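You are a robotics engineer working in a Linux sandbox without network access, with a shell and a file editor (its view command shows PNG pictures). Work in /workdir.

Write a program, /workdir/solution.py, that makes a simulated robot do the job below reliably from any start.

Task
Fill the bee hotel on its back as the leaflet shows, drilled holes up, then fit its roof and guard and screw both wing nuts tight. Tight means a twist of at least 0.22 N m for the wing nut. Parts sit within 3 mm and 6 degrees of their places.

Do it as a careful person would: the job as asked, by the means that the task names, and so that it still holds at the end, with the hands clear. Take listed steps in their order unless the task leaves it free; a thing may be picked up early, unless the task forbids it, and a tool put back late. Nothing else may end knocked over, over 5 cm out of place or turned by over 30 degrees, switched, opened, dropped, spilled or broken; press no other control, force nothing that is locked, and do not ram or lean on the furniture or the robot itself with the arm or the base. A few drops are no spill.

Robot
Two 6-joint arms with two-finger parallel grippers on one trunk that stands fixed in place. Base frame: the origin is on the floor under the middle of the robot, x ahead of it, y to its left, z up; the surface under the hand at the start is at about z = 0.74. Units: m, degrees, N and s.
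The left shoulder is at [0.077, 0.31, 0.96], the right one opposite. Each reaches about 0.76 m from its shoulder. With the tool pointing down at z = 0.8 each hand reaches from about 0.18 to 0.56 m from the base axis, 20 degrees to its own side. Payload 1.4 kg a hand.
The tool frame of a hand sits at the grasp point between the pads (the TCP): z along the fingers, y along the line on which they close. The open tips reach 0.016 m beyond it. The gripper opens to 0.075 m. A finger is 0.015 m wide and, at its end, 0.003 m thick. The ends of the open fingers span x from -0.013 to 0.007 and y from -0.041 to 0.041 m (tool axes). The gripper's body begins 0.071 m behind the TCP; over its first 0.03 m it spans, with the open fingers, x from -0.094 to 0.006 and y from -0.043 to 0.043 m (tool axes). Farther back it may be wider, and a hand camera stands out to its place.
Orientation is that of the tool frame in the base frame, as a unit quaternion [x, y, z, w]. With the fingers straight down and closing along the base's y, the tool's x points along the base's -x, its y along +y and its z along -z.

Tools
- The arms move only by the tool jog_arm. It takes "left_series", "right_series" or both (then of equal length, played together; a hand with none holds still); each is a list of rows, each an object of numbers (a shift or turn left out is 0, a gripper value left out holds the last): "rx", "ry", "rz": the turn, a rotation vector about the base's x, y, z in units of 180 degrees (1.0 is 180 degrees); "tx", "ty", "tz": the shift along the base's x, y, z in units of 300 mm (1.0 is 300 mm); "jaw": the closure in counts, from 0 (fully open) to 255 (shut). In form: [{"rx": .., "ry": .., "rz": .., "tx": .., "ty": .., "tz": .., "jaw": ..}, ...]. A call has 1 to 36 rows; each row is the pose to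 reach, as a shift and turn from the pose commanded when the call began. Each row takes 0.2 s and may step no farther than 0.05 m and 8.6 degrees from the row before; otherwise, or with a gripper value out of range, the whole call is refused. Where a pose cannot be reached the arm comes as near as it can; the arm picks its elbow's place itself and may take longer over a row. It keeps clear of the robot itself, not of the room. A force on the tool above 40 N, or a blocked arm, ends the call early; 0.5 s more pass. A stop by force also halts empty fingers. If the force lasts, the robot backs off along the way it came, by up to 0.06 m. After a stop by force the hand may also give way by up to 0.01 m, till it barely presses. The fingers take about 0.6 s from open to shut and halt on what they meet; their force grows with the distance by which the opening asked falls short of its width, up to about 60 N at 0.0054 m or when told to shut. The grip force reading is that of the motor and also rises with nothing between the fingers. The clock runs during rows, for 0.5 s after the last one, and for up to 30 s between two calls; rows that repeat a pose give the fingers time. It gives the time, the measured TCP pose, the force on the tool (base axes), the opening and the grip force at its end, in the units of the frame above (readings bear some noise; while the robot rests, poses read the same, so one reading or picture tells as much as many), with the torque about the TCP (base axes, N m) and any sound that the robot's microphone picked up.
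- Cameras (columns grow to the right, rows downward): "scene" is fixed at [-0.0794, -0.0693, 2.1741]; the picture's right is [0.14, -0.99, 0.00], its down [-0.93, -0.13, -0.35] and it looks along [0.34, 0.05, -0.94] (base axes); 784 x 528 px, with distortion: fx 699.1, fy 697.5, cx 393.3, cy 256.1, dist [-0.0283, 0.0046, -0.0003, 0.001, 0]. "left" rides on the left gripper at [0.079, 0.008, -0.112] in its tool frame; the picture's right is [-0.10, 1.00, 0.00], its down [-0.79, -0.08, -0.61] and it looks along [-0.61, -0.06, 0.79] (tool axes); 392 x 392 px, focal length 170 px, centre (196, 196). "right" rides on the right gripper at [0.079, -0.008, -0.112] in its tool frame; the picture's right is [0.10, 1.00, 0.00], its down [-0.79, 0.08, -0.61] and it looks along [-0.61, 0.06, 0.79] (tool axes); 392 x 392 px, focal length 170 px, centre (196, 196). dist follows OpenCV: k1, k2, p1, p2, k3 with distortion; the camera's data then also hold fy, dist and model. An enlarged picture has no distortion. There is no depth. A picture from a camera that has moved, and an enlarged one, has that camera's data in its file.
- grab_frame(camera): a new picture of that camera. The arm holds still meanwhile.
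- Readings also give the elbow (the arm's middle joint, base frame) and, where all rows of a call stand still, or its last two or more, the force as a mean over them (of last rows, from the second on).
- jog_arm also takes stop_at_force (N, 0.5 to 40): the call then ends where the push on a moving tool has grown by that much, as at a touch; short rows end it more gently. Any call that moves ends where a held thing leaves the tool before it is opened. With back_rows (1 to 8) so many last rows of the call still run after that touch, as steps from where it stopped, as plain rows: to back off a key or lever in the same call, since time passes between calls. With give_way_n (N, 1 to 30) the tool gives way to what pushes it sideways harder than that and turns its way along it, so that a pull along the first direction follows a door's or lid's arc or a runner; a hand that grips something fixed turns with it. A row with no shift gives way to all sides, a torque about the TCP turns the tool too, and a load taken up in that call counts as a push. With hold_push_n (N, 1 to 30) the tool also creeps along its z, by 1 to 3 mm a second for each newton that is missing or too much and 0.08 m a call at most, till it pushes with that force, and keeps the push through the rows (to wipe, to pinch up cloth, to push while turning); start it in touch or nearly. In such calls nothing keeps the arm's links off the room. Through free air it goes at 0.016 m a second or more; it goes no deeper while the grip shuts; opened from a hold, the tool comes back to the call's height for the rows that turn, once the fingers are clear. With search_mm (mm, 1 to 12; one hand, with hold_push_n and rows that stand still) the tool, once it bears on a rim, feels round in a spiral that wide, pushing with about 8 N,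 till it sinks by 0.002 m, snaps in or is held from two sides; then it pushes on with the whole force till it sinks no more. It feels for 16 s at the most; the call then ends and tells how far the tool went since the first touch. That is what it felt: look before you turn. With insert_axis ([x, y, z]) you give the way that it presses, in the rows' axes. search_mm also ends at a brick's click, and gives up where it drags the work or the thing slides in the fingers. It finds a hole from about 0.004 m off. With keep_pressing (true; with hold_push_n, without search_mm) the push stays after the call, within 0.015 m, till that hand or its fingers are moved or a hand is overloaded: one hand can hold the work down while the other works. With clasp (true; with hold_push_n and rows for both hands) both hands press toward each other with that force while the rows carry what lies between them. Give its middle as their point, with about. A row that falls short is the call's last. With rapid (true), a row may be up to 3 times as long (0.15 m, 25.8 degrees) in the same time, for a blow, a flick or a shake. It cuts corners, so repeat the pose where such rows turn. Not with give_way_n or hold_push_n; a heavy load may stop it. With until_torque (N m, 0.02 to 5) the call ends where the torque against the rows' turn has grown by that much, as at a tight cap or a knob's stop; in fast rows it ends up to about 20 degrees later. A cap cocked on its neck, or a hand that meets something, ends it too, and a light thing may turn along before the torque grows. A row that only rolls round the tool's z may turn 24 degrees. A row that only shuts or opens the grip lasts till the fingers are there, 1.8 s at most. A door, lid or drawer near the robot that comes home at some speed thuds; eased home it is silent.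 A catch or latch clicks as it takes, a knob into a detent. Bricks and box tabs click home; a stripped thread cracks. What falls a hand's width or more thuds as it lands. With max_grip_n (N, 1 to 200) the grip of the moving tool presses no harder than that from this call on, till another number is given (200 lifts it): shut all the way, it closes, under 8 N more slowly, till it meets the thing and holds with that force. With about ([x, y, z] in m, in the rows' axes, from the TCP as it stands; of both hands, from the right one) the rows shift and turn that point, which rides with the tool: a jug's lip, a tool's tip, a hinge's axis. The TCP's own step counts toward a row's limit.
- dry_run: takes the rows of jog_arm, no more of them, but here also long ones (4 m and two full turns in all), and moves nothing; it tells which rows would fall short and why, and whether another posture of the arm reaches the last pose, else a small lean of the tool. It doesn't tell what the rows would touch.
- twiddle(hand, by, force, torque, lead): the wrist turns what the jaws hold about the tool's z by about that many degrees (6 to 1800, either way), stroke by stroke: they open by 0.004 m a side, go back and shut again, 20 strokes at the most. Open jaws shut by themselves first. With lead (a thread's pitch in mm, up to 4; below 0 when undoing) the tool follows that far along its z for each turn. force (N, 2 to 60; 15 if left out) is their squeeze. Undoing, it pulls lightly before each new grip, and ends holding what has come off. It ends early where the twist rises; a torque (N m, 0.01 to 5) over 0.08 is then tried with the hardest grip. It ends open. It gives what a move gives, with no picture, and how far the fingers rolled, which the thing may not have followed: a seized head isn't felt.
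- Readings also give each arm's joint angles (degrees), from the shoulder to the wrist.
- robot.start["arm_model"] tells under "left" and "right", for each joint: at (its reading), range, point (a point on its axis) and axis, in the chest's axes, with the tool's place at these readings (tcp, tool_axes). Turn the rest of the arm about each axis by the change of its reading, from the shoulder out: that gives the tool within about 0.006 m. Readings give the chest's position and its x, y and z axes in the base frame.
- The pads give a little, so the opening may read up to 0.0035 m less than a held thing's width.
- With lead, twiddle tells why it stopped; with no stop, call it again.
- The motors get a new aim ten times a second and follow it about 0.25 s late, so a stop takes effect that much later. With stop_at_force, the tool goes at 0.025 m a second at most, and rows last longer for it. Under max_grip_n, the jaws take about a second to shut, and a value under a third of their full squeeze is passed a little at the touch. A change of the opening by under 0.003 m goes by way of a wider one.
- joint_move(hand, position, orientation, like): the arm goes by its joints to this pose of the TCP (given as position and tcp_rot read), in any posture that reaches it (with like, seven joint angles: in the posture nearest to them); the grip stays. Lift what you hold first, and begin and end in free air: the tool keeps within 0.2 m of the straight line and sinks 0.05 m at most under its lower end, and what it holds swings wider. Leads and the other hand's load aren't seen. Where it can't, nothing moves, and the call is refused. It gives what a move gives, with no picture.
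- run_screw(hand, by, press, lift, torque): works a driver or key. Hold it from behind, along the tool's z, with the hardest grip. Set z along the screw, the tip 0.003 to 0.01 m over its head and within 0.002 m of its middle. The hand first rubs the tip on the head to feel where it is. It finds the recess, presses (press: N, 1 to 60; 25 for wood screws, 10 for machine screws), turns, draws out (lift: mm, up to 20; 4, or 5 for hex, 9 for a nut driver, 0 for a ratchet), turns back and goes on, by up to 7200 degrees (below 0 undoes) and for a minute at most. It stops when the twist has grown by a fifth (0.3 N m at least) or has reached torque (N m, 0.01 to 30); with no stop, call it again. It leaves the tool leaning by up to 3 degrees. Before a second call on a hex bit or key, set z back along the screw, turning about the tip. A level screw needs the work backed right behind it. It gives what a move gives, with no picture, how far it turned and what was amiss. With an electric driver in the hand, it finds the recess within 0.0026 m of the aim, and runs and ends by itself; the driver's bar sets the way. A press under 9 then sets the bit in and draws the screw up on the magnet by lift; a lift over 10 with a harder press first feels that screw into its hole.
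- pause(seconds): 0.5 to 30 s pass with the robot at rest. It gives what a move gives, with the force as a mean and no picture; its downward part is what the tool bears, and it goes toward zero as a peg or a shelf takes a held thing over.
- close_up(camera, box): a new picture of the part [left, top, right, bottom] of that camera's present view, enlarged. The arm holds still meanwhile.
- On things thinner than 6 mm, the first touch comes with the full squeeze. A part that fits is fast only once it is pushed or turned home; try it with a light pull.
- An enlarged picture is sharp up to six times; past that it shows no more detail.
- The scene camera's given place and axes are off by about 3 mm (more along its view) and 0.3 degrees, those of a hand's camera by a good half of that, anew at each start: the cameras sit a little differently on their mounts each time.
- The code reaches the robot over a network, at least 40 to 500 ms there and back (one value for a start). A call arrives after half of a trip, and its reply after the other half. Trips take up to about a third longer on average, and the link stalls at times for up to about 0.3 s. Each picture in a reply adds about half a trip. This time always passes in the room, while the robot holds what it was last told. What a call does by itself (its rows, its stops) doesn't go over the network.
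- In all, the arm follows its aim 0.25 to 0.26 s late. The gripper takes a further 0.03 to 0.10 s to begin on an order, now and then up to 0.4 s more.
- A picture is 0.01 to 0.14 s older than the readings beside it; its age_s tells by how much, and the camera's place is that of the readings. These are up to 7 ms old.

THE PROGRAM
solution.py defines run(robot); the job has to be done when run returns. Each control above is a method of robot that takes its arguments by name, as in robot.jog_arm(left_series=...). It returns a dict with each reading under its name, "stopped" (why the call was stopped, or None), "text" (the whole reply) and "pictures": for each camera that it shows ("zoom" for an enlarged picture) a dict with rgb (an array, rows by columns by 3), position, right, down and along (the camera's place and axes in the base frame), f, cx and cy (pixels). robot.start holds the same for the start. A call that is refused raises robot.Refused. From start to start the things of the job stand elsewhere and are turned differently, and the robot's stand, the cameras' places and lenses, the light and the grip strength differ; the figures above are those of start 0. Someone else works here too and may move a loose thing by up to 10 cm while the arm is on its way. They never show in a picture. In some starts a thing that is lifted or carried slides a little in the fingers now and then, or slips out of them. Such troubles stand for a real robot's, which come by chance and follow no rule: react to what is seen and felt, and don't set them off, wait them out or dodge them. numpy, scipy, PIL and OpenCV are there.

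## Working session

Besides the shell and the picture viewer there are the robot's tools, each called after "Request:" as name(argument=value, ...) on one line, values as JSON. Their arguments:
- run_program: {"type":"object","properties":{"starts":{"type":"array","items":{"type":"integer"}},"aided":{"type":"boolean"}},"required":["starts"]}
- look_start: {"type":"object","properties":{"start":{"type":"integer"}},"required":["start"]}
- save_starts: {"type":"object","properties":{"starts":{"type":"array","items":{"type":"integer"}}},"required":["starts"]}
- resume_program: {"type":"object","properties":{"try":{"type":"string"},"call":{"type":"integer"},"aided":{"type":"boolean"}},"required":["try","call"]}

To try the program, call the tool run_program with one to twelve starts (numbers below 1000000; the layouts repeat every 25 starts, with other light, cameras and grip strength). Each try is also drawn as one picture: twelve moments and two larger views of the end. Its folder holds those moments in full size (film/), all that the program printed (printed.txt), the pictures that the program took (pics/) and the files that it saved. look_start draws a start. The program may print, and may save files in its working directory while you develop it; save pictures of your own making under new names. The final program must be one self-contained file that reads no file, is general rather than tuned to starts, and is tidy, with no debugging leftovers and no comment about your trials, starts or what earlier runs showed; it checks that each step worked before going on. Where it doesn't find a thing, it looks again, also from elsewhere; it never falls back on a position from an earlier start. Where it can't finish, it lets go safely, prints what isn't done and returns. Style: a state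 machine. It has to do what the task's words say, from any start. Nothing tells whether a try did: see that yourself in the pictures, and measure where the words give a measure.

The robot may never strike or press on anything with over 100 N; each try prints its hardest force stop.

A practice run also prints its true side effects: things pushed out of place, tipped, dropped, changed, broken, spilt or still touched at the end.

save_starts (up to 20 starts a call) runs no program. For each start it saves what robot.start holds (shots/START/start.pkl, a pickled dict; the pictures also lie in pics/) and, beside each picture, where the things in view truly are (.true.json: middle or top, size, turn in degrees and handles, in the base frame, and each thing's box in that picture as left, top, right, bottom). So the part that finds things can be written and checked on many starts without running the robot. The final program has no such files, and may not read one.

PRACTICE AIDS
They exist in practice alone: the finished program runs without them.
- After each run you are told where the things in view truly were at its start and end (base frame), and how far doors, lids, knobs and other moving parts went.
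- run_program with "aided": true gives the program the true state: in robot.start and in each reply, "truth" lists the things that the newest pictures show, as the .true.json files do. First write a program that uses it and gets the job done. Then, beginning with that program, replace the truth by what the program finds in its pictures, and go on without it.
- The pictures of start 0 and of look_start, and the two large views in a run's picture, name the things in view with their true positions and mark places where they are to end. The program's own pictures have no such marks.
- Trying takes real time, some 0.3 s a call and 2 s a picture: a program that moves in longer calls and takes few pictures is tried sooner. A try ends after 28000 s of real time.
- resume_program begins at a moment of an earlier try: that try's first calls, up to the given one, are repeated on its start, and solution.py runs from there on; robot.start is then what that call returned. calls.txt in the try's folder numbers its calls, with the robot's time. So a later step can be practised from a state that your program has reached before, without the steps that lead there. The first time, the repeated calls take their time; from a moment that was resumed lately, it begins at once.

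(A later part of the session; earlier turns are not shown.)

```bash
cd /workdir && for s in 301 302 303 304 307 310 311 313 315 317 320; do echo == $s; awk '/^CARRY.*#14$/{p=1} /^CHOOSE.*#15$/{p=0} p' runs/038_start$s/log.txt | grep "lower\|part\|foot" | tail -3 | cut -c1-160; done; grep -h -A3 "centre" runs/03[34]*/log.txt | cut -c1-160 | head -60
```

```text
== 301
    hotel 623 q0.83 [ 0.8  0.5  0.3 -0.  -0.   0.1] load q0.67 [ 0.1 -0.  -0.2  0.1  0.1 -0.1]  foot [ 0.9 -0.2 72.2]
    lower 627 goal 19 ok (1.4 -0.2 53) (1.5 -0.1 32) (1.3 -1.1 19)
    part 633 q0.77 [-0.6  0.1 -0.3 -0.2  0.5  0. ]
== 302
    hotel 699 q0.90 [ 0.4  0.1 -0.1  0.   0.  -0. ] load q0.83 [ 0.1  0.1 -0.4 -0.2 -0.1  0. ]  foot [-0.  -0.3 70.7]
    lower 703 goal 16 ok (0.6 -0.2 53) (0.7 -0.1 30) (0.5 -0.1 17)
    part 709 q0.95 [ 0.8 -0.   1.6 -0.   0.1 -0. ]
== 303
    hotel 638 q0.90 [-0.4 -0.9 -0.4 -0.3 -0.3  0. ] load q0.83 [ 0.1  0.1 -0.3 -0.1 -0.   0. ]  foot [-0.3 -0.4 71.4]
    lower 642 goal 19 ok (-0.7 -0.9 52) (-0.6 -0.6 31) (-1.1 -1.1 18)
    part 648 q0.77 [-1.7  1.8  0.8  0.3 -0.2  0. ]
== 304
    hotel 664 q0.84 [ 0.3 -0.   0.  -0.   0.  -0. ] load q0.71 [-0.1 -0.2  0.3  0.1  0.1 -0.1]  foot [ 0.6 -2.  70.4]
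    lower 668 goal 19 ok (0.8 0.8 53) (0.5 0.3 31) (0.5 -0.1 18)
    part 674 q0.69 [ 0.   1.1  0.  -0.7  1.1  0. ]
== 307
    hotel 596 q0.90 [-0.3 -1.5  0.5  0.  -0.3 -0.2] load q0.87 [ 0.1  0.  -0.2  0.  -0.  -0. ]  foot [-0.8 -0.6 70.7]
    lower 601 goal 19 ok (-0.4 0.2 54) (-0.8 -0.2 47) (-0.4 0.3 28) (-0.4 0.4 19)
    part 607 q0.99 [-0.1 -0.3  1.5 -0.1 -0.1 -0. ]
== 310
    hotel 665 q0.91 [1.  1.1 0.1 0.  0.  0.2] load q0.73 [-0.1 -0.1  0.4 -0.1  0.   0. ]  foot [ 0.2 -0.6 72.7]
    lower 669 goal 19 ok (-0.1 0.4 51) (0.1 0.5 30) (0.0 0.1 19)
    part 675 q0.95 [-0.5  0.8  1.5 -0.2 -0.4  0. ]
== 311
    hotel 629 q0.91 [-0.5 -0.7  0.2 -0.  -0.1 -0.1] load q0.72 [ 0.  -0.2 -0.1  0.1 -0.  -0. ]  foot [-0.1 -0.6 72. ]
    lower 633 goal 16 ok (1.4 0.2 52) (0.8 -0.4 31) (0.8 -0.5 16)
    part 639 q0.95 [-0.3  1.3  0.8  0.  -0.2  0. ]
== 313
    hotel 725 q0.93 [0.7 0.2 0.  0.  0.  0.1] load q0.76 [-0.   0.   0.  -0.   0.1  0. ]  foot [ 1.   0.5 70.6]
    lower 729 goal 16 ok (0.5 -1.1 53) (0.4 -1.2 31) (0.6 0.1 16)
    part 735 q0.65 [-0.   0.8 -1.5  0.8  0.2 -0. ]
== 315
    hotel 663 q0.88 [ 0.2 -0.2  0.2  0.1  0.2 -0.1] load q0.73 [ 0.   0.2 -0.1 -0.3 -0.   0.1]  foot [ 1.2  0.2 72.8]
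    lower 667 goal 16 ok (1.0 -0.5 52) (0.5 -0.1 32) (0.5 -0.0 16)
    part 673 q0.97 [-0.9 -1.3  1.9 -0.2 -0.6 -0. ]
== 317
    hotel 637 q0.89 [-0.6 -0.4  0.3 -0.1 -0.  -0.1] load q0.73 [ 0.  -0.  -0.3  0.1 -0.1 -0. ]  foot [-0.6  0.7 72.2]
    lower 642 goal 19 ok (-0.9 0.2 54) (-1.2 -0.3 50) (-2.0 -0.8 26) (-1.6 -0.0 19)
    part 648 q0.87 [-0.7  1.5  1.8 -0.1 -0.4  0. ]
== 320
    hotel 645 q0.82 [-0.5  0.2 -0.1  0.1  0.1 -0. ] load q0.75 [ 0.2 -0.3 -0.2  0.3  0.   0. ]  foot [ 0.6 -1.  71.3]
    lower 649 goal 19 ok (0.6 -0.6 53) (-0.1 -1.7 31) (0.1 -1.0 17)
    part 655 q0.64 [-0.9 -0.2 -1.  -0.3  0.1  0. ]
    centre 326 [3.6 1. ]
    hotel 329 q0.86 [ 0.3  0.5 -0.4  0.1 -0.2  0. ]
    hotel 331 q0.88 [ 0.2 -0.5 -0.2 -0.   0.  -0.1]
    centred 335
VERIFY 335 t650 cpu67 #17
    hotel 337 q0.88 [-0.3  0.2  0.2  0.  -0.   0. ]
    part 338 q0.90 [-1.   1.9  1.6  0.2 -0.2 -0. ]
--
    centre 374 [ 3.9 -0.1]
    hotel 379 q0.77 [ 2.1  1.6  1.2  0.5 -0.3  0.4]
    hotel 382 q0.77 [-0.2  0.8  0.1  0.   0.1  0.1]
    centred 386
VERIFY 386 t767 cpu66 #17
    hotel 388 q0.80 [ 0.3 -0.4  0.4 -0.2 -0.2  0.1]
    part 389 q0.90 [ 1.4 -4.2  0.4 -0.   0.   0. ]
    centre 389 [4.3 1.3]
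    hotel 393 q0.83 [-1.2 -1.8 -1.8 -0.3 -0.3 -0.5]
    hotel 395 q0.81 [-0.3 -0.2 -0.4 -0.1  0.  -0. ]
    centred 399
VERIFY 399 t800 cpu66 #17
    hotel 401 q0.81 [-0.2 -0.4  0.3 -0.2  0.1 -0. ]
    part 402 q0.91 [ 2.  -6.1  0.4 -0.   0.1 -0. ]
    centre 402 [6.2 2.1]
    hotel 406 q0.85 [-1.  -1.9  0.1 -0.1  0.6 -0.2]
    hotel 409 q0.86 [ 1.   0.9 -0.2 -0.  -0.1  0.1]
    centred 413
VERIFY 413 t831 cpu67 #17
    hotel 415 q0.83 [-0.1  0.1  0.5  0.1 -0.  -0. ]
    part 416 q0.97 [-0.3 -5.1  0.6 -0.  -0.1  0. ]
--
    centre 413 [-4.7 -2.3]
    hotel 417 q0.85 [1.5 4.6 0.2 0.9 0.1 0.3]
    hotel 419 q0.86 [ 0.3  0.2  0.1  0.  -0.  -0.1]
    centred 423
VERIFY 423 t745 cpu91 #17
    hotel 425 q0.85 [-1.   0.3  0.7 -0.   0.   0.3]
    part 426 q0.95 [-0.6  2.7  0.2  0.1 -0.2 -0. ]
    centre 426 [-2.7 -0.7]
    hotel 430 q0.88 [ 0.8  0.2 -0.7  0.  -0.1 -0.1]
    hotel 432 q0.86 [-0.9  0.5  0.2  0.   0.   0.1]
    centred 436
VERIFY 436 t764 cpu91 #17
    hotel 438 q0.87 [-0.6 -0.2 -0.1 -0.3  0.1  0.1]
    part 439 q0.89 [ 0.3  3.4  0.6  0.3 -0.2 -0. ]
    centre 439 [-3.3  0.2]
    hotel 443 q0.85 [ 0.1 -4.6 -0.  -0.6  0.  -0.4]
    hotel 445 q0.84 [ 0.2 -0.6 -0.1 -0.1 -0.  -0. ]
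    centred 449
VERIFY 449 t788 cpu92 #17
    hotel 451 q0.83 [-0.4  0.2  0.1  0.1  0.1 -0. ]
    part 452 q0.97 [-1.   2.3  0.9 -0.  -0.1  0. ]
--
    centre 724 [5.4 0.6]
    hotel 728 q0.86 [-0.5  1.3 -0.4  0.3  0.1  0.4]
    hotel 730 q0.87 [-0.4  0.5  0.1  0.   0.   0.1]
    centred 735
VERIFY 735 t1652 cpu83 #14
    hotel 737 q0.87 [-0.6  0.4  0.3 -0.   0.   0. ]
    part 738 q0.93 [-1.7  3.6  0.5  0.1 -0.2 -0. ]
    centre 738 [ 4.  -0.2]
```

```bash
cd /workdir && cat exp/build.py; cat src/head.txt; cat src/geom.py src/kin.py src/calib.py
```

```text
"""Concatenate src/*.py into one self-contained file."""
import re,sys,ast,collections
PARTS=[('geom','Geometry'),('kin','Kinematics'),('shape','Shapes'),('things','Models of the things, in metres'),('kinds','Kinds of things, their grips and their places'),
       ('cam','Pictures'),('fit','Fitting shapes to pictures'),('plan','Plan views'),('find','Finding things'),('arm','The arms'),('calib','Calibration'),
       ('world','The room on the table'),('planner','Choosing arm, grip and goal'),('scout','Looking'),('handle','Handling'),('job','The job')]
out=open('/workdir/src/head.txt').read().rstrip('\n')+'\n'
for name,title in PARTS:
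    s=open('/workdir/src/%s.py'%name).read()
    s=re.sub(r'(?m)^(from \S+ import .*|import .*)\n','',s).strip('\n')
    out+='\n\n# '+'-'*4+' '+title+' '+'-'*(112-len(title))+'\n\n'+('\n' if s.startswith(('def ','class ','@')) else '')+s+'\n'
tree=ast.parse(out); names=collections.Counter()
for n in tree.body:
    if isinstance(n,(ast.FunctionDef,ast.ClassDef)): names[n.name]+=1
    elif isinstance(n,ast.Assign):
        for t in n.targets:
            for e in ast.walk(t):
                if isinstance(e,ast.Name): names[e.id]+=1
print('twice:',[k for k,v in names.items() if v>1])
used=collections.Counter(n.id for n in ast.walk(tree) if isinstance(n,ast.Name) and isinstance(n.ctx,ast.Load)); attrs={n.attr for n in ast.walk(tree) if isinstance(n,ast.Attribute) and isinstance(n.ctx,ast.Load)}
print('unused:',[k for k in names if not used[k] and k!='run'],[c.name+'.'+f.name for c in tree.body if isinstance(c,ast.ClassDef) and c.name!='Job' for f in c.body if isinstance(f,ast.FunctionDef) and f.name not in attrs and f.name[:2]!='__'])
print('lines',out.count('\n'),'long',sum(len(l)>120 for l in out.split('\n')))
open(sys.argv[1] if len(sys.argv)>1 else '/workdir/final.py','w').write(out)
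"""Fill a bee hotel as its leaflet shows, fit its roof and guard, and screw both wing nuts tight.

The arms are first calibrated on pictures of the empty case, and the table is surveyed with the hand cameras. Then a
state machine (Job, at the end of this file) takes the parts in the leaflet's order: it looks at each one closely,
plans a grip, steers the part over its place by sight, lowers it by feel and checks that it is seated. Parts that lie,
lean or stand in the way are first set down elsewhere. Poses are 4 x 4 matrices; units are m, degrees, N and s.
"""
import collections
import enum
import functools
import math

import cv2
import numpy as np
from scipy.spatial import ConvexHull
import math
import numpy as np
import cv2

X, Y, Z = np.eye(3)


def vec(*a):
    return np.array(a, float)


def unit(v):
    v = np.asarray(v, float)
    return v / max(np.linalg.norm(v), 1e-12)


def norm(v):
    return float(np.linalg.norm(v))


def cross(a, b):
    return np.array([a[1] * b[2] - a[2] * b[1], a[2] * b[0] - a[0] * b[2], a[0] * b[1] - a[1] * b[0]])


def wrap(angle, period=360.0):
    return (angle + period / 2) % period - period / 2


def excess(value, limit, scale):
    """A cost that is zero up to the limit and one at `scale` beyond it."""
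    return (np.maximum(value - limit, 0) / scale) ** 2


def some(rows, most):
    return rows[np.linspace(0, len(rows) - 1, min(most, len(rows))).astype(int)]


def rot(v):
    """Rotation matrix of a rotation vector in radians."""
    return cv2.Rodrigues(np.array(v, float))[0]


def turn(axis, degrees):
    return rot(unit(axis) * math.radians(degrees))


def rotvec(R):
    s = vec(R[2, 1] - R[1, 2], R[0, 2] - R[2, 0], R[1, 0] - R[0, 1]) / 2
    n, c = norm(s), (np.trace(R) - 1) / 2
    if c < -0.99:
        return cv2.Rodrigues(np.ascontiguousarray(R))[0].ravel()
    return s * (math.atan2(n, c) / n) if n > 1e-12 else s


def angle_between(a, b):
    return math.degrees(math.atan2(norm(cross(a, b)), float(np.dot(a, b))))


def heading(v):
    return math.degrees(math.atan2(v[1], v[0]))


def pose(R=None, p=None):
    T = np.eye(4)
    if R is not None:
        T[:3, :3] = R
    if p is not None:
        T[:3, 3] = p
    return T


def inv(T):
    return pose(T[:3, :3].T, -T[:3, :3].T @ T[:3, 3])


def apply(T, points):
    return np.asarray(points, float) @ T[:3, :3].T + T[:3, 3]


def carried(poses, points):
    """The points as each of many poses places them."""
    return np.asarray(points, float) @ np.swapaxes(poses[..., :3, :3], -1, -2) + poses[..., None, :3, 3]


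def placed(T, spheres):
    return np.column_stack([apply(T, spheres[:, :3]), spheres[:, 3]])


def shifted(T, d):
    step = np.zeros((*np.shape(d)[:-1], 4, 4))
    step[..., :3, 3] = d
    return T + step


def turned(T, R, about):
    return pose(R @ T[:3, :3], about + R @ (T[:3, 3] - about))


def levelled(T, z):
    return pose(turn(Z, heading(T[:, 0])), (*T[:2, 3], z))


def nudged(T, d):
    """T shifted by d[:3] and turned about its own origin by d[3:], both in the outer frame."""
    return pose(rot(d[3:]) @ T[:3, :3], T[:3, 3] + d[:3])


def difference(A, B):
    """The nudge that takes B to A."""
    return np.concatenate([A[:3, 3] - B[:3, 3], rotvec(A[:3, :3] @ B[:3, :3].T)])


def between(A, B, s):
    return nudged(A, difference(B, A) * s)


def orthonormal(M):
    U, _, Vt = np.linalg.svd(M)
    return U @ Vt


def quat_matrix(q):
    x, y, z, w = unit(q)
    return np.array([[1 - 2 * (y * y + z * z), 2 * (x * y - z * w), 2 * (x * z + y * w)],
                     [2 * (x * y + z * w), 1 - 2 * (x * x + z * z), 2 * (y * z - x * w)],
                     [2 * (x * z - y * w), 2 * (y * z + x * w), 1 - 2 * (x * x + y * y)]])


def matrix_quat(R):
    v = rotvec(R)
    a = norm(v)
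    return np.append(unit(v) * math.sin(a / 2), math.cos(a / 2))


DOWN = np.diag([-1.0, 1.0, -1.0])


def tool_axes(azimuth, lean, roll=0.0):
    """Fingers lean by `lean` from straight down toward `azimuth`; `roll` turns the hand about them."""
    return turn(Z, azimuth) @ turn(Y, -lean) @ turn(Z, roll) @ DOWN
from geom import *

ARM_BASE = {"left": vec(0.06, 0.3, 0.96), "right": vec(0.06, -0.3, 0.96)}
MIRROR = {"left": -1.0, "right": 1.0}
JOINT_LOW = vec(-148, -88, 2, -88, 2, -118)
JOINT_HIGH = vec(173, 118, 175, 88, 178, 118)
JOINT_HOME = vec(0, 0, 90, 90, 90, 0)
JOINT_POINTS = np.array([[0, 0, 0], [0.02, 0, 0], [0.02, 0, 0.264], [0.265, 0, 0.324], [0.265, 0, 0.25],
                         [0.265, 0, 0.2147]])
TCP_HOME = vec(0.221, 0, 0.0837)
UPPER_ARM, FOREARM, FOREARM_BEND = 0.264, math.hypot(0.245, 0.06), math.atan2(0.06, 0.245)
STRETCHED, WELL_BENT = 19.0, 44.0


def chain(side, q):
    """Tool pose, joint points and joint axes at the joint angles q (degrees)."""
    m = MIRROR[side]
    axes = np.array([[0, 0, m], [0, 1, 0], [0, 1, 0], [0, 1, 0], [-m, 0, 0], [0, 0, -m]], float)
    R, t = np.eye(3), ARM_BASE[side].copy()
    P, A = np.zeros((6, 3)), np.zeros((6, 3))
    for j in range(6):
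        P[j], A[j] = R @ JOINT_POINTS[j] + t, R @ axes[j]
        R = R @ rot(axes[j] * math.radians(q[j] - JOINT_HOME[j]))
        t = P[j] - R @ JOINT_POINTS[j]
    return pose(R @ DOWN, R @ TCP_HOME + t), P, A


def forward(side, q):
    return chain(side, q)[0]


def jacobian(side, q):
    """Tool shift (m) and turn (rad) per radian of each joint."""
    T, P, A = chain(side, q)
    return np.vstack([np.cross(A, T[:3, 3] - P).T, A.T])


def inverse(side, T):
    """Joint angles for one or many tool poses, with the elbow up; NaN where a pose is too far."""
    m = MIRROR[side]
    x, z = T[..., :3, 0], T[..., :3, 2]
    w = T[..., :3, 3] - 0.044 * x - 0.1663 * z - ARM_BASE[side]
    a = np.arctan2(w[..., 1], w[..., 0])
    ca, sa = np.cos(a), np.sin(a)
    z_out, z_side = z[..., 0] * ca + z[..., 1] * sa, z[..., 1] * ca - z[..., 0] * sa
    lean = np.arctan2(z_out, -z[..., 2])
    r = np.hypot(w[..., 0], w[..., 1]) - 0.074 * np.sin(lean) - 0.02
    h = w[..., 2] + 0.074 * np.cos(lean)
    c = (r * r + h * h - UPPER_ARM ** 2 - FOREARM ** 2) / (2 * UPPER_ARM * FOREARM)
    bend = np.arccos(np.where(np.abs(c) < 1, c, np.nan))
    shoulder = np.arctan2(r, h) - np.arctan2(FOREARM * np.sin(bend), UPPER_ARM + FOREARM * c)
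    elbow = bend + FOREARM_BEND
    ahead = np.stack([ca * np.cos(lean), sa * np.cos(lean), np.sin(lean)], -1)
    roll = np.arctan2((ahead * T[..., :3, 1]).sum(-1), -(ahead * x).sum(-1))
    return np.degrees(np.stack([m * a, shoulder, elbow, math.pi - lean - shoulder - elbow,
                                math.pi / 2 - m * np.arcsin(np.clip(z_side, -1, 1)), m * roll], -1))


def joint_margin(q):
    """Degrees left to the nearest joint limit or to the stretched elbow."""
    margin = np.minimum(np.minimum(q - JOINT_LOW, JOINT_HIGH - q).min(-1), (q[..., 2] - STRETCHED) / 2)
    return np.nan_to_num(margin, nan=-90.0)
from arm import *

USUAL_POSTURE = vec(0, 25, 80, 75, 90, 0)
ERROR_SPREAD = vec(0.7, 0.4, 0.4, 2.2, 1.6, 2.0, 0.003, 0.003, 0.002, 0.0013, 0.0013, 0.0013, 0.002, 0.002, 0.002)
CASE_SPREAD = vec(0.05, 0.05, 0.002, 10)
POSE_NOISE = np.repeat([0.0005, math.radians(0.08)], 3)


class Sighting:
    """The case as one picture showed it, kept in the camera's own frame."""

    def __init__(self, arm, view, fit):
        self.arm, self.q, self.seen = arm, arm.q.copy(), inv(view.T) @ fit.T
        covariance = 1.5 * np.linalg.inv(fit.information + np.eye(6)) + np.diag(POSE_NOISE ** 2)
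        self.weight = np.linalg.cholesky(np.linalg.inv(covariance)).T

    @property
    def case(self):
        return self.arm.tool(self.q) @ nudged(self.arm.camera, self.arm.mount) @ self.seen


def calibrate(sightings):
    """Set the arms' errors so that all sightings agree on one level case. Gives its pose and each sighting's misfit."""
    arms = list(dict.fromkeys(s.arm for s in sightings))
    first = sightings[0].case

    def adopt(x):
        for arm, errors in zip(arms, x[4:].reshape(len(arms), -1) * ERROR_SPREAD):
            arm.offsets, drift, arm.mount = np.split(errors, [6, 9])
            swing = forward(arm.side, USUAL_POSTURE + arm.offsets) - forward(arm.side, USUAL_POSTURE)
            arm.shift = drift - swing[:3, 3]
        own = x[:4] * CASE_SPREAD
        return pose(turn(Z, heading(first[:, 0]) + own[3]), vec(*first[:2, 3], TABLE) + own[:3])

    def misses(x):
        case = adopt(x)
        return np.array([s.weight @ difference(s.case, case) for s in sightings])

    x = np.zeros(4 + len(arms) * len(ERROR_SPREAD))
    for step in range(6):
        r = misses(x)
        trust = np.repeat(1 / (1 + (r * r).mean(1) / (4 if step > 1 else 1e4)), 6)
        J = np.stack([(misses(x + 1e-4 * e) - r).ravel() / 1e-4 for e in np.eye(len(x))], 1)
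        x -= np.linalg.solve(J.T @ (J * trust[:, None]) + np.eye(len(x)), J.T @ (trust * r.ravel()) + x)
    return adopt(x), np.sqrt((misses(x) ** 2).mean(1))


def viewpoint(arm, point, distance, lean, side=0.0, roll=0.0):
    """Joint angles from which the camera has the point well in view, leaning further out where reach asks for it."""
    azimuth = heading(point - ARM_BASE[arm.side])
    for more in range(0, 50, 5):
        R = turn(turn(Z, azimuth) @ X, side) @ tool_axes(azimuth, lean + more, roll)
        q = arm.joints(pose(R, point - R @ (arm.camera[:3, 3] + distance * unit([-0.17, 0, 1]))))
        if joint_margin(q) > 4:
            return q
    return None
```

```bash
cd /workdir && cat src/arm.py
```

```text
from kin import *
from plan import *
import contextlib

FRICTION_BAND, BACKLASH = vec(0.27, 0.4, 0.3, 0.3, 0.25, 0.22), 0.12
ROW_SHIFT, ROW_TURN, ROW_TIME, MOST_ROWS = 0.047, math.radians(8.2), 0.2, 36
STIFFNESS = np.radians([80, 80, 80, 10, 10, 5])
SHAKES = np.outer([1.2, -1, 0.8, -0.65, 0.5, -0.4, 0.3, -0.2, 0, 0, 0, 0], [0.6, 1, -1, 1, 0.7, 0.7])
FULL_GAP, HEAVY = 0.075, 1.0
NO_PUSH = np.zeros(6)


class Setback(Exception):
    """A step did not work."""


class Slip(Setback):
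    """What the hand held has left it."""


class Load:
    """A thing in the hand: its pose in the tool frame as gripped and as last seen, its width, and the weight borne."""

    def __init__(self, thing, T, width):
        self.thing, self.gripped, self.T, self.width, self.weight = thing, T, T, width, thing.kind.weight
        self.misfits = 0


def wrist_play(q):
    """The hand's weight takes up the play of the fourth joint."""
    return np.multiply.outer(0.27 * np.tanh((179 - q[..., 1:4].sum(-1)) / 7), np.eye(6)[3])


def row_cost(A, B):
    """How many rows of the greatest length lie between two poses."""
    d = difference(B, A)
    return max(norm(d[:3]) / ROW_SHIFT, norm(d[3:]) / ROW_TURN, 1e-6)


def joint_steps(corners):
    """The joint angles at every few degrees along a way."""
    steps = [np.array(corners[0], float)]
    for a, b in zip(corners, corners[1:]):
        steps += list(np.linspace(a, b, int(np.abs(b - a).max() / 3) + 2)[1:])
    return steps


class Arm:
    """One arm: its readings, its calibration, its moves and its camera."""

    def __init__(self, robot, side):
        self.robot, self.side = robot, side
        self.offsets, self.shift, self.mount = np.zeros(6), np.zeros(3), np.zeros(6)
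        self.q = self.wood = self.load = None
        self.sag, self.stops, self.synced = np.zeros(6), 0, 0
        self.read(robot.start)
        self.aim = self.q.copy()
        self.lens = robot.start["pictures"][side]
        self.camera = inv(forward(side, self.q)) @ camera_pose(self.lens)

    def follow(self, motors):
        """Take over new motor angles; the first link trails its motor by the backlash."""
        first = motors[0] if self.q is None else np.clip(self.q[0], motors[0] - BACKLASH, motors[0] + BACKLASH)
        self.q = vec(first, *motors[1:])

    def read(self, reply):
        side = self.side
        q = np.array(reply[side + "_joint angles"], float)[[0, 1, 3, 4, 5, 6]]
        scale = np.repeat([1 / 0.0002, 1 / 0.001], 3)
        miss = difference(pose(quat_matrix(reply[side + "_tcp_rot"]), reply[side + "_position"]), forward(side, q))
        J = jacobian(side, q) * scale[:, None]
        self.follow(q + np.degrees(np.linalg.solve(J.T @ J + np.eye(6) / 0.0007 ** 2, J.T @ (miss * scale))))
        self.gap = reply[side + "_finger_gap"]
        self.reply = reply

    @property
    def T(self):
        """Where the tool truly is."""
        return self.tool(self.q)

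    @property
    def body(self):
        return Body(hand_shape(round(self.gap * 1000)), self.T)

    def tool(self, q):
        return shifted(forward(self.side, q + self.offsets + wrist_play(q + self.offsets)), self.shift)

    def joints(self, T):
        """The joint readings at which the tool is truly at T."""
        q = inverse(self.side, shifted(T, -self.shift))
        return q - wrist_play(q) - self.offsets

    def look(self, point=None, size=None):
        """A new picture: the whole view, or an enlarged one that spans `size` metres around the point."""
        if point is None:
            return self.view(self.robot.grab_frame(camera=self.side)["pictures"][self.side])
        local = apply(inv(self.T @ nudged(self.camera, self.mount)), point)
        scale, width = self.lens["f"] / max(local[2], 0.02), len(self.lens["rgb"])
        half = np.clip(scale * size / 2, width / 12, width / 2)
        u, v = np.clip(scale * local[:2] + (self.lens["cx"], self.lens["cy"]), half, width - half)
        return self.crop([u - half, v - half, u + half, v + half])

    def crop(self, box):
        return self.view(self.robot.close_up(camera=self.side, box=[float(b) for b in box])["pictures"]["zoom"])

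    def view(self, data):
        motors = inverse(self.side, camera_pose(data) @ inv(self.camera))
        if np.isfinite(motors).all():
            self.follow(motors)
        view = View(data, self.T @ nudged(self.camera, self.mount), self.body, self.wood)
        self.wood = view.wood
        return view

    def spheres(self, gap=None):
        return hand_spheres(round(1000 * (self.gap if gap is None else gap)), -MIRROR[self.side])

    def outline(self, gap=None):
        """Balls that fill the hand and its load, in the tool frame."""
        load = [placed(self.load.T, self.load.thing.shape.spheres)] if self.load else []
        return np.vstack([self.spheres(gap), *load])

    def held(self):
        return [Body(self.load.thing.shape, self.T @ self.load.T)] if self.load else []

    def station(self, radius, azimuth, lean, height):
        """Joint angles that put the camera at this distance from the shoulder's axis, `azimuth` to the outer side."""
        R = tool_axes(-MIRROR[self.side] * azimuth, lean)
        eye = ARM_BASE[self.side] * (1, 1, 0) + turn(Z, -MIRROR[self.side] * azimuth) @ vec(radius, 0, height)
        q = self.joints(pose(R, eye - R @ self.camera[:3, 3]))
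        if not q[2] > WELL_BENT:
            return self.station(radius - 0.01, azimuth, lean, height)
        return np.clip(q, JOINT_LOW + 1, JOINT_HIGH - 1)

    def command(self, q, push=NO_PUSH, bearing=0.0):
        """What to ask of the soft joints so that they rest at q and exert the push (force, torque).

        They carry the load, or let it press on its support with `bearing` newtons."""
        if self.load is not None:
            lever = forward(self.side, q)[:3, :3] @ apply(self.load.T, self.load.thing.shape.middle)
            push = push + (self.load.weight - bearing) * np.append(Z, cross(lever, Z))
        return q + self.sag + (jacobian(self.side, q).T @ push / STIFFNESS if push.any() else 0)

    def play(self, path, gap=None, **options):
        """Command these joint angles row by row; False if the twist asked for ended the move."""
        if not np.isfinite(path).all():
            raise Setback("the way is out of reach")
        corners, path = [self.aim] + list(np.clip(path, JOINT_LOW, JOINT_HIGH)), []
        for a, b in zip(corners, corners[1:]):
            rows = row_cost(forward(self.side, a), forward(self.side, b)) / (2.9 if options.get("rapid") else 1.02)
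            path += list(np.linspace(a, b, int(rows) + 2)[1:])
        for first in range(0, len(path), MOST_ROWS):
            part, start = path[first:first + MOST_ROWS], forward(self.side, self.aim)
            steps = [difference(forward(self.side, q), start) / np.repeat([0.3, math.pi], 3) for q in part]
            rows = [dict(zip(("tx", "ty", "tz", "rx", "ry", "rz"), map(float, step))) for step in steps]
            if gap is not None:
                rows = [dict(row, jaw=int(np.clip(round(255 * (1 - gap / FULL_GAP)), 0, 255))) for row in rows]
            self.read(self.robot.jog_arm(**{self.side + "_series": rows}, **options))
            stop = self.reply["stopped"] or next((key for key in self.reply if "out of reach" in key), None)
            self.aim = self.q.copy() if stop else part[-1]
            self.stops += bool(stop)
            if stop and "until_torque" in options and "torque grew" in stop:
                return False
            self.check_load(stop)
            if stop:
                raise Setback(stop)
        return True

    def check_load(self, doubt):
        if self.load is not None and doubt:
            self.read(self.robot.pause(seconds=1.5))
        if self.load is not None and self.gap < self.load.width - 0.006:
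            raise Slip(f"the {self.load.thing.kind.name} left the fingers")

    def jump(self, q):
        """Go by the joints; afterwards the commanded pose is known exactly."""
        T, like = forward(self.side, q), np.insert(q, 2, 0).tolist()
        self.read(self.robot.joint_move(hand=self.side, position=T[:3, 3].tolist(),
                                        orientation=matrix_quat(T[:3, :3]).tolist(), like=like))
        self.aim = np.array(q)

    def sync(self, stops):
        """A stop of either arm leaves the commanded pose in doubt, so after new ones it is set afresh."""
        if stops > self.synced:
            with contextlib.suppress(self.robot.Refused):
                self.jump(self.command(self.q))
                self.synced = stops

    def timed(self, corners, speed=1.0):
        """Rows from the present command through these joint angles that start and end gently."""
        fine = joint_steps([self.aim] + list(corners))
        poses = [forward(self.side, q) for q in fine]
        cost = np.cumsum([0] + [row_cost(a, b) for a, b in zip(poses, poses[1:])]) / speed
        count = 1
        while True:
            pace = np.minimum(np.minimum(np.arange(count) + 1, count - np.arange(count)) / 3, 1)
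            if pace.sum() >= cost[-1]:
                break
            count += 1
        marks = np.cumsum(pace) / pace.sum() * cost[-1]
        return list(np.stack([np.interp(marks, cost, joint) for joint in np.transpose(fine)], 1))

    def travel(self, corners, rest=0, gap=None):
        """Swing through these joint angles, and wait for `rest` rows at the last."""
        aims = [self.command(q) for q in corners]
        aims[-1] += FRICTION_BAND * np.sign(aims[-1] - ([self.aim] + aims)[-2])
        heavy = self.load is not None and self.load.weight > HEAVY
        self.play(self.timed(aims, 0.5 if heavy else 1.0) + aims[-1:] * rest, gap)

    def settle(self, T, tolerance, tries=2):
        """Bring the tool to T: a fading shake works the joints out of their friction, and what remains is learnt."""
        q = self.joints(T)
        for _ in range(tries):
            aim = self.command(q)
            self.play(self.timed([aim]) + list(aim + SHAKES))
            miss = norm((self.T - T)[:3, 3])
            self.sag = np.clip(self.sag + (q - self.q) * (0.9 if miss > 0.003 else 0.5), -2.5, 2.5)
            if miss < tolerance:
                break

    def glide(self, A, B, speed, rest=True):
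        """Move the tool straight from A to B, leading it by the joints' friction; at rest the lead is dropped."""
        d = difference(B, A)
        count = max(2, math.ceil(max(norm(d[:3]), 0.15 * norm(d[3:])) / speed / ROW_TIME))
        line = self.joints(np.array([between(A, B, s) for s in np.linspace(0, 1, count + 1)]))
        if not np.isfinite(line).all():
            raise Setback("the way is out of reach")
        lead = FRICTION_BAND * np.clip((line[-1] - line[0]) / 0.4, -1, 1)
        path = [self.command(q) + lead for q in line[1:]]
        self.play(path + path[-1:] * 2 + ([path[-1] - lead] if rest else []))

    def led(self, poses, bearing=0.0):
        """Rows through these tool poses that lead each joint by its friction."""
        line = self.joints(np.array(poses))
        return [self.command(q, bearing=bearing) + FRICTION_BAND * np.clip((q - last) / 0.2, -1, 1)
                for last, q in zip(line, line[1:])]

    def wiggle(self, T, bearing, radius, swings, rounds):
        """Let the load bear down, and swing it out from T and back while going round, rocking about the vertical."""
        def aside(s):
            way = vec(math.cos(rounds * s), math.sin(rounds * s), 0, 0, 0, 3 * math.sin(15 * s))
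            return nudged(T, radius * math.sin(swings * s) * way)

        self.play(self.led([aside(s) for s in np.linspace(0, math.pi, MOST_ROWS + 1)], bearing))

    def push(self, force, twist=0.0):
        """Press down and twist clockwise from where the tool is, without forcing it sideways."""
        aim = self.command(self.q, vec(0, 0, -force, 0, 0, -twist))
        self.play(self.timed([aim], 0.3) + [aim] * 2)

    def take(self, load):
        self.load = load
        if load.weight > HEAVY:
            self.push(0)

    def open(self, gap):
        """Open the fingers; if they meet something on the way, ease them back so that they don't cling to it."""
        self.load, before = None, self.gap
        self.play([self.aim], gap)
        if self.gap < gap - 0.0015:
            self.play([self.aim], max(self.gap - 0.002, (before + self.gap) / 2))

    def shut(self, force):
        self.play([self.aim], 0.0, max_grip_n=force)
```

```bash
cd /workdir && awk 'length>120{print FILENAME":"FNR": "$0}' src/*.py
```

```text
src/find.py:41:     grid = np.stack([*(a.ravel() for a in np.meshgrid(steps, steps)), np.full(len(steps) ** 2, max(level - 0.004, 0.001))], 1)
src/find.py:42:     grid = grid[(Body(kind.shape, T).distance(grid) < 0) & (np.linalg.norm(grid[:, None] - points, axis=2).min(1) < 0.02)]
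src/find.py:57:     ranked = sorted(((worth * view.shows(probes, others).mean() ** 2, view) for worth, view in ranked), key=lambda entry: -entry[0])
src/find.py:145:                 front, left = {LEAFLET: (0.2, 0.1), BOARD: (TABLE_FRONT + 0.17, -0.45)}.get(kind, (TABLE_FRONT, TABLE_LEFT))
src/find.py:171:                          for score, at in peaks(best, max(0.008, 0.07 * kind.shape.radius) / self.cell, count) if score > 0]
src/find.py:191:             return fit_edges(views, kind.shape, start, prior, reach, solid, fit.T, VIEW_SLACK) if fit.quality > 0.4 else fit
src/find.py:194:         best = max((fitted(start, 0.002 if kind is NUT else 0.0007, 0.3) for start in starts), key=lambda fit: fit.quality)
src/find.py:241:                 if (thing.quality > max(least, 0.68 * (thing.kind in DIVIDERS)) and sum(other.kind is thing.kind for other in found) < wanted[thing.kind]
src/find.py:248:         plan = Plan(self.views, TRAY + 0.002, self.low, self.high, self.cell, [thing for thing in known if thing.kind not in GROUND])
src/find.py:250:         return [plan.place(at) + 0.007 * Z for score, at in peaks(plan.detail() * ground, 0.04 / self.cell, 40) if score > 0.35]
src/fit.py:53:     return np.take_along_axis(offsets, best, 1), sharp ** 2 / (sharp ** 2 + 0.014 ** 2) * (1 + np.minimum(sharp, 0.1) * 3)
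src/handle.py:38:             if norm(difference(above, arm.T)) > 0.05 or arm is not self.crew.active or abs(arm.gap - transfer.gap) > 0.002:
src/handle.py:50:         """Shut the fingers and lift the thing clear of its pegs. A skewed pinch is light until the thing is free to turn."""
src/handle.py:91:         """Lower the load along a line of tool poses, feeling for the way in where it catches; False if it stays stuck."""
src/handle.py:98:             mark = max([bottom, level - STEP] + [catch - PRESS for catch in place.catches if catch - PRESS < level - 0.001])
src/handle.py:123:         """Steer the load over its place by sight and lower it; False if it or the case has moved and a new plan is due."""
src/handle.py:133:         high = max(height for height in top + vec(0, 0.01, 0.02) if height == top or joint_margin(arm.joints(line(height))) > 2)
src/handle.py:229:             return pose(tool_axes(heading(nut.middle - ARM_BASE[arm.side]), 0, -roll), nut.T[:3, 3] + (NUT_GRIP + height) * Z)
src/handle.py:232:             return arm.led([hand(roll, height) for roll in np.linspace(start, end, math.ceil(abs(end - start) / step) + 1)])
src/kinds.py:26:             for depth, beyond, cost in ((0.004, 0.008, 0.4), (0.008, 0.011, 0.8), (0.018, 0.0105, 0.2), (0.018, 0.006, 0.0))]
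src/kinds.py:40:     return grips + [Grip(LENGTH, (x, -LENGTH / 2, 0), way, slant, 0.013 + slant / 16000, 6 - abs(x) * 80, pose(ON_EDGE.T))
src/kinds.py:41:                     for x in (-0.05, -0.035, -0.02, 0.02, 0.035, 0.05) for way in (0, 180) for slant in range(0, 51, 10)]
src/kinds.py:67:     grips += [Grip(0.0354, (0, 0, 0.0135), 90, way * slant, 0.0125, 10) for way in (-1, 1) for slant in range(50, 141, 10)]
src/kinds.py:99: CASE = Kind("case", case_shape(), [(UPRIGHT, range(0, 180, 6), RIM)], (0.1, -0.02), case_grips(), weight=5.4, squeeze=60)
src/kinds.py:100: LONG_DIVIDER = Kind("long divider", divider_shape(0.0735, True), DIVIDER_POSTURES, None, divider_grips(), 2, weight=0.3, squeeze=55)
src/kinds.py:101: SHORT_DIVIDER = Kind("short divider", divider_shape(0.0625, False), DIVIDER_POSTURES, None, divider_grips(), 2, weight=0.3, squeeze=55)
src/kinds.py:104: BLOCK = Kind("drilled block", block_shape(), [(UPRIGHT, HALF_TURN, LENGTH), (LYING, HALF_TURN, 0.029), (ON_EDGE, HALF_TURN, 0.051)],
src/kinds.py:106: LOG = Kind("birch log", log_shape(), round_postures(0.025), None, top_grips({0: 0.05}, BOTH_ENDS), 24, weight=0.6, squeeze=35)
src/kinds.py:107: ROOF = Kind("roof", roof_shape(), [(UPRIGHT, range(0, 360, 4), ROOF_TOP)], (-0.3, 0.0), roof_grips(), weight=2.0, squeeze=55)
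src/kinds.py:110: NUT = Kind("wing nut", nut_shape(), [(UPRIGHT, HALF_TURN, 0.014), (turn(X, 107), range(0, 360, 15), 0.009)], (0.03, 0.25),
src/kinds.py:118:     catch on the case at the levels in `catches`. It may be let go at any of the heights in `releases` above its place."""
src/kinds.py:138:           *(Place(NUT, (a * STUD_X, 0, RIM + GUARD_PLATE), 0.0008, [STUD_TOP], [0.006], range(0, 180, 15)) for a in (1, -1))]
src/plan.py:32:         sight = (np.stack([self.x[part], self.y[part], np.full_like(self.x[part], self.z)], -1) - view.eye).astype(np.float32)
src/plan.py:64:         xx, yy, xy = (cv2.GaussianBlur((a * b).sum(2) * shown, (0, 0), 0.006 / self.cell) for a, b in ((dx, dx), (dy, dy), (dx, dy)))
src/planner.py:121:         lying = [(R @ same, None, 2.5 * REGRIP_COST) for R, _, _ in kind.postures[1:] for same in (UPRIGHT, turn(Z, 180))]
src/planner.py:125:             for spot, spot_cost in self.world.spots(arm, thing, min(radius, SMALL), 6 if radius < SMALL else 40) if postures else ():
src/planner.py:135:             room[:, :len(others)] += FAR_OFF * np.array([other.kind in GROUND for other in others]) * (room[:, :len(others)] > 0)
src/planner.py:148:         """For each pose of the case, the strain of bringing the roof there; it is too large to be set down on the way."""
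src/planner.py:274:                 crowding, blockers = self.world.crowding(hands[k].reshape(-1, 4, 4)[chosen], arm.spheres(gap), self.world.without(), thing)
src/planner.py:285:         """How one arm passes its load to the other: the load's pose in the air, the new grip and that hand's pose on it."""
src/planner.py:290:         grips = [(grip, same @ grip.T) for grip in kind.grips if grip.width < giver.load.width for same in kind.symmetries]
src/planner.py:294:         room = gaps(hands, taker.spheres(PASSING_GAP), [Body(WRIST.shape, hold), Body(giver.body.shape, hold)], 0.04).min(1)
src/planner.py:295:         costs = effort(giver, poses @ hold)[:, None] + effort(taker, poses[:, None] @ hands) + excess(-room, -0.04, 0.01)
src/scout.py:29:         return [Thing(WRIST, self.active.T), *(Thing(self.active.load.thing.kind, body.T) for body in self.active.held())]
src/scout.py:76:                                if norm(other.middle - body.middle) < other.shape.radius + 0.1] or [probes[:, 0] < 0], 0).mean()
src/scout.py:99:         return fit_edges([view], CASE.shape, guess, prior, 0.004, start=fit_edges([view], CASE.shape, guess, prior, 0.009).T)
src/scout.py:150:         found = max(([s for s in found if s.case[:3, 0] @ one.case[:3, 0] > 0.97] for one in found), key=len, default=[])
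src/scout.py:184:         """Add the missing things that the pictures show on the table or the hotel, then look closely at other specks."""
src/scout.py:279:         """The other arm's picture of the load over the hotel, if it gets one. The hotel in it tells where it was taken."""
src/scout.py:302:         views, others = [arm.look(body.middle, 2.3 * body.shape.radius + 0.01), *beside], self.world.solids() + [arm.body]
src/scout.py:307:             prior = spread((0.001 * give, 0.0015), 0.001 * give, (skew, 0.7 * give * len(views)), skew, arm.T[:3, :3], pivot)
src/scout.py:312:         holds = [load.gripped @ pose(turn(Z, spin)) for spin in (0, -11, 11, -22, 22)[:5 if load.thing.kind is NUT else 1]]
src/scout.py:333:             starts = [shifted(part.T, step * way) @ turned(np.eye(4), R, part.shape.middle) for step in steps for R in turns]
src/shape.py:59:         axes = [np.linspace(a + min(step, b - a) / 2, b - min(step, b - a) / 2, round((b - a) / step + 0.5)) for a, b in zip(low, high)]
src/things.py:96:             s.path([(a * inner[0], b * y) for a, y in ((1, bar), (-1, bar), (-1, inner[1]), (1, inner[1]), (1, bar))], z)
src/things.py:123:     for x, radius, row in ((-0.119, 0.004, np.arange(-0.121, 0.12, 0.048)), (-0.053, 0.007, np.arange(-0.063, 0.12, 0.058))):
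src/things.py:162:             s.solid([(x, side * (gap_mm / 2000 + y), z) for z, x0, x1, thick in pair for x in (x0, x1) for y in (0, thick)])
src/world.py:123:         stays = np.array([other.kind in (*FIXED, CASE) or other.seat is not None or other is target for other in others] + [True])
src/world.py:130:         """Level, free places in easy reach of the arm where a thing of this radius can be set down, with their costs."""
src/world.py:135:         keep = (np.abs(away - 0.41) < 0.17) & (np.minimum(x - TABLE_FRONT, np.minimum(TABLE_LEFT - y, y - TABLE_RIGHT)) > radius + 0.03)
src/world.py:141:         disc = np.array([(a, b, PROBE + 0.001, PROBE) for a in steps for b in steps if math.hypot(a, b) < radius + PROBE])
src/world.py:155:         """Corners of a way for the arm to these joint angles: up, across above everything, and down. None if there is none."""
src/world.py:160:         middle = arm.station(0.3, -MIRROR[arm.side] * heading(arm.tool((arm.q + goal) / 2)[:3, 3] - ARM_BASE[arm.side]), 20, 1.12)
src/world.py:166:                 needed = [min(0.018, room[0, k] - 0.002, room[-1, k] - 0.002) if other.kind in (*FIXED, WRIST) else 0.018
```

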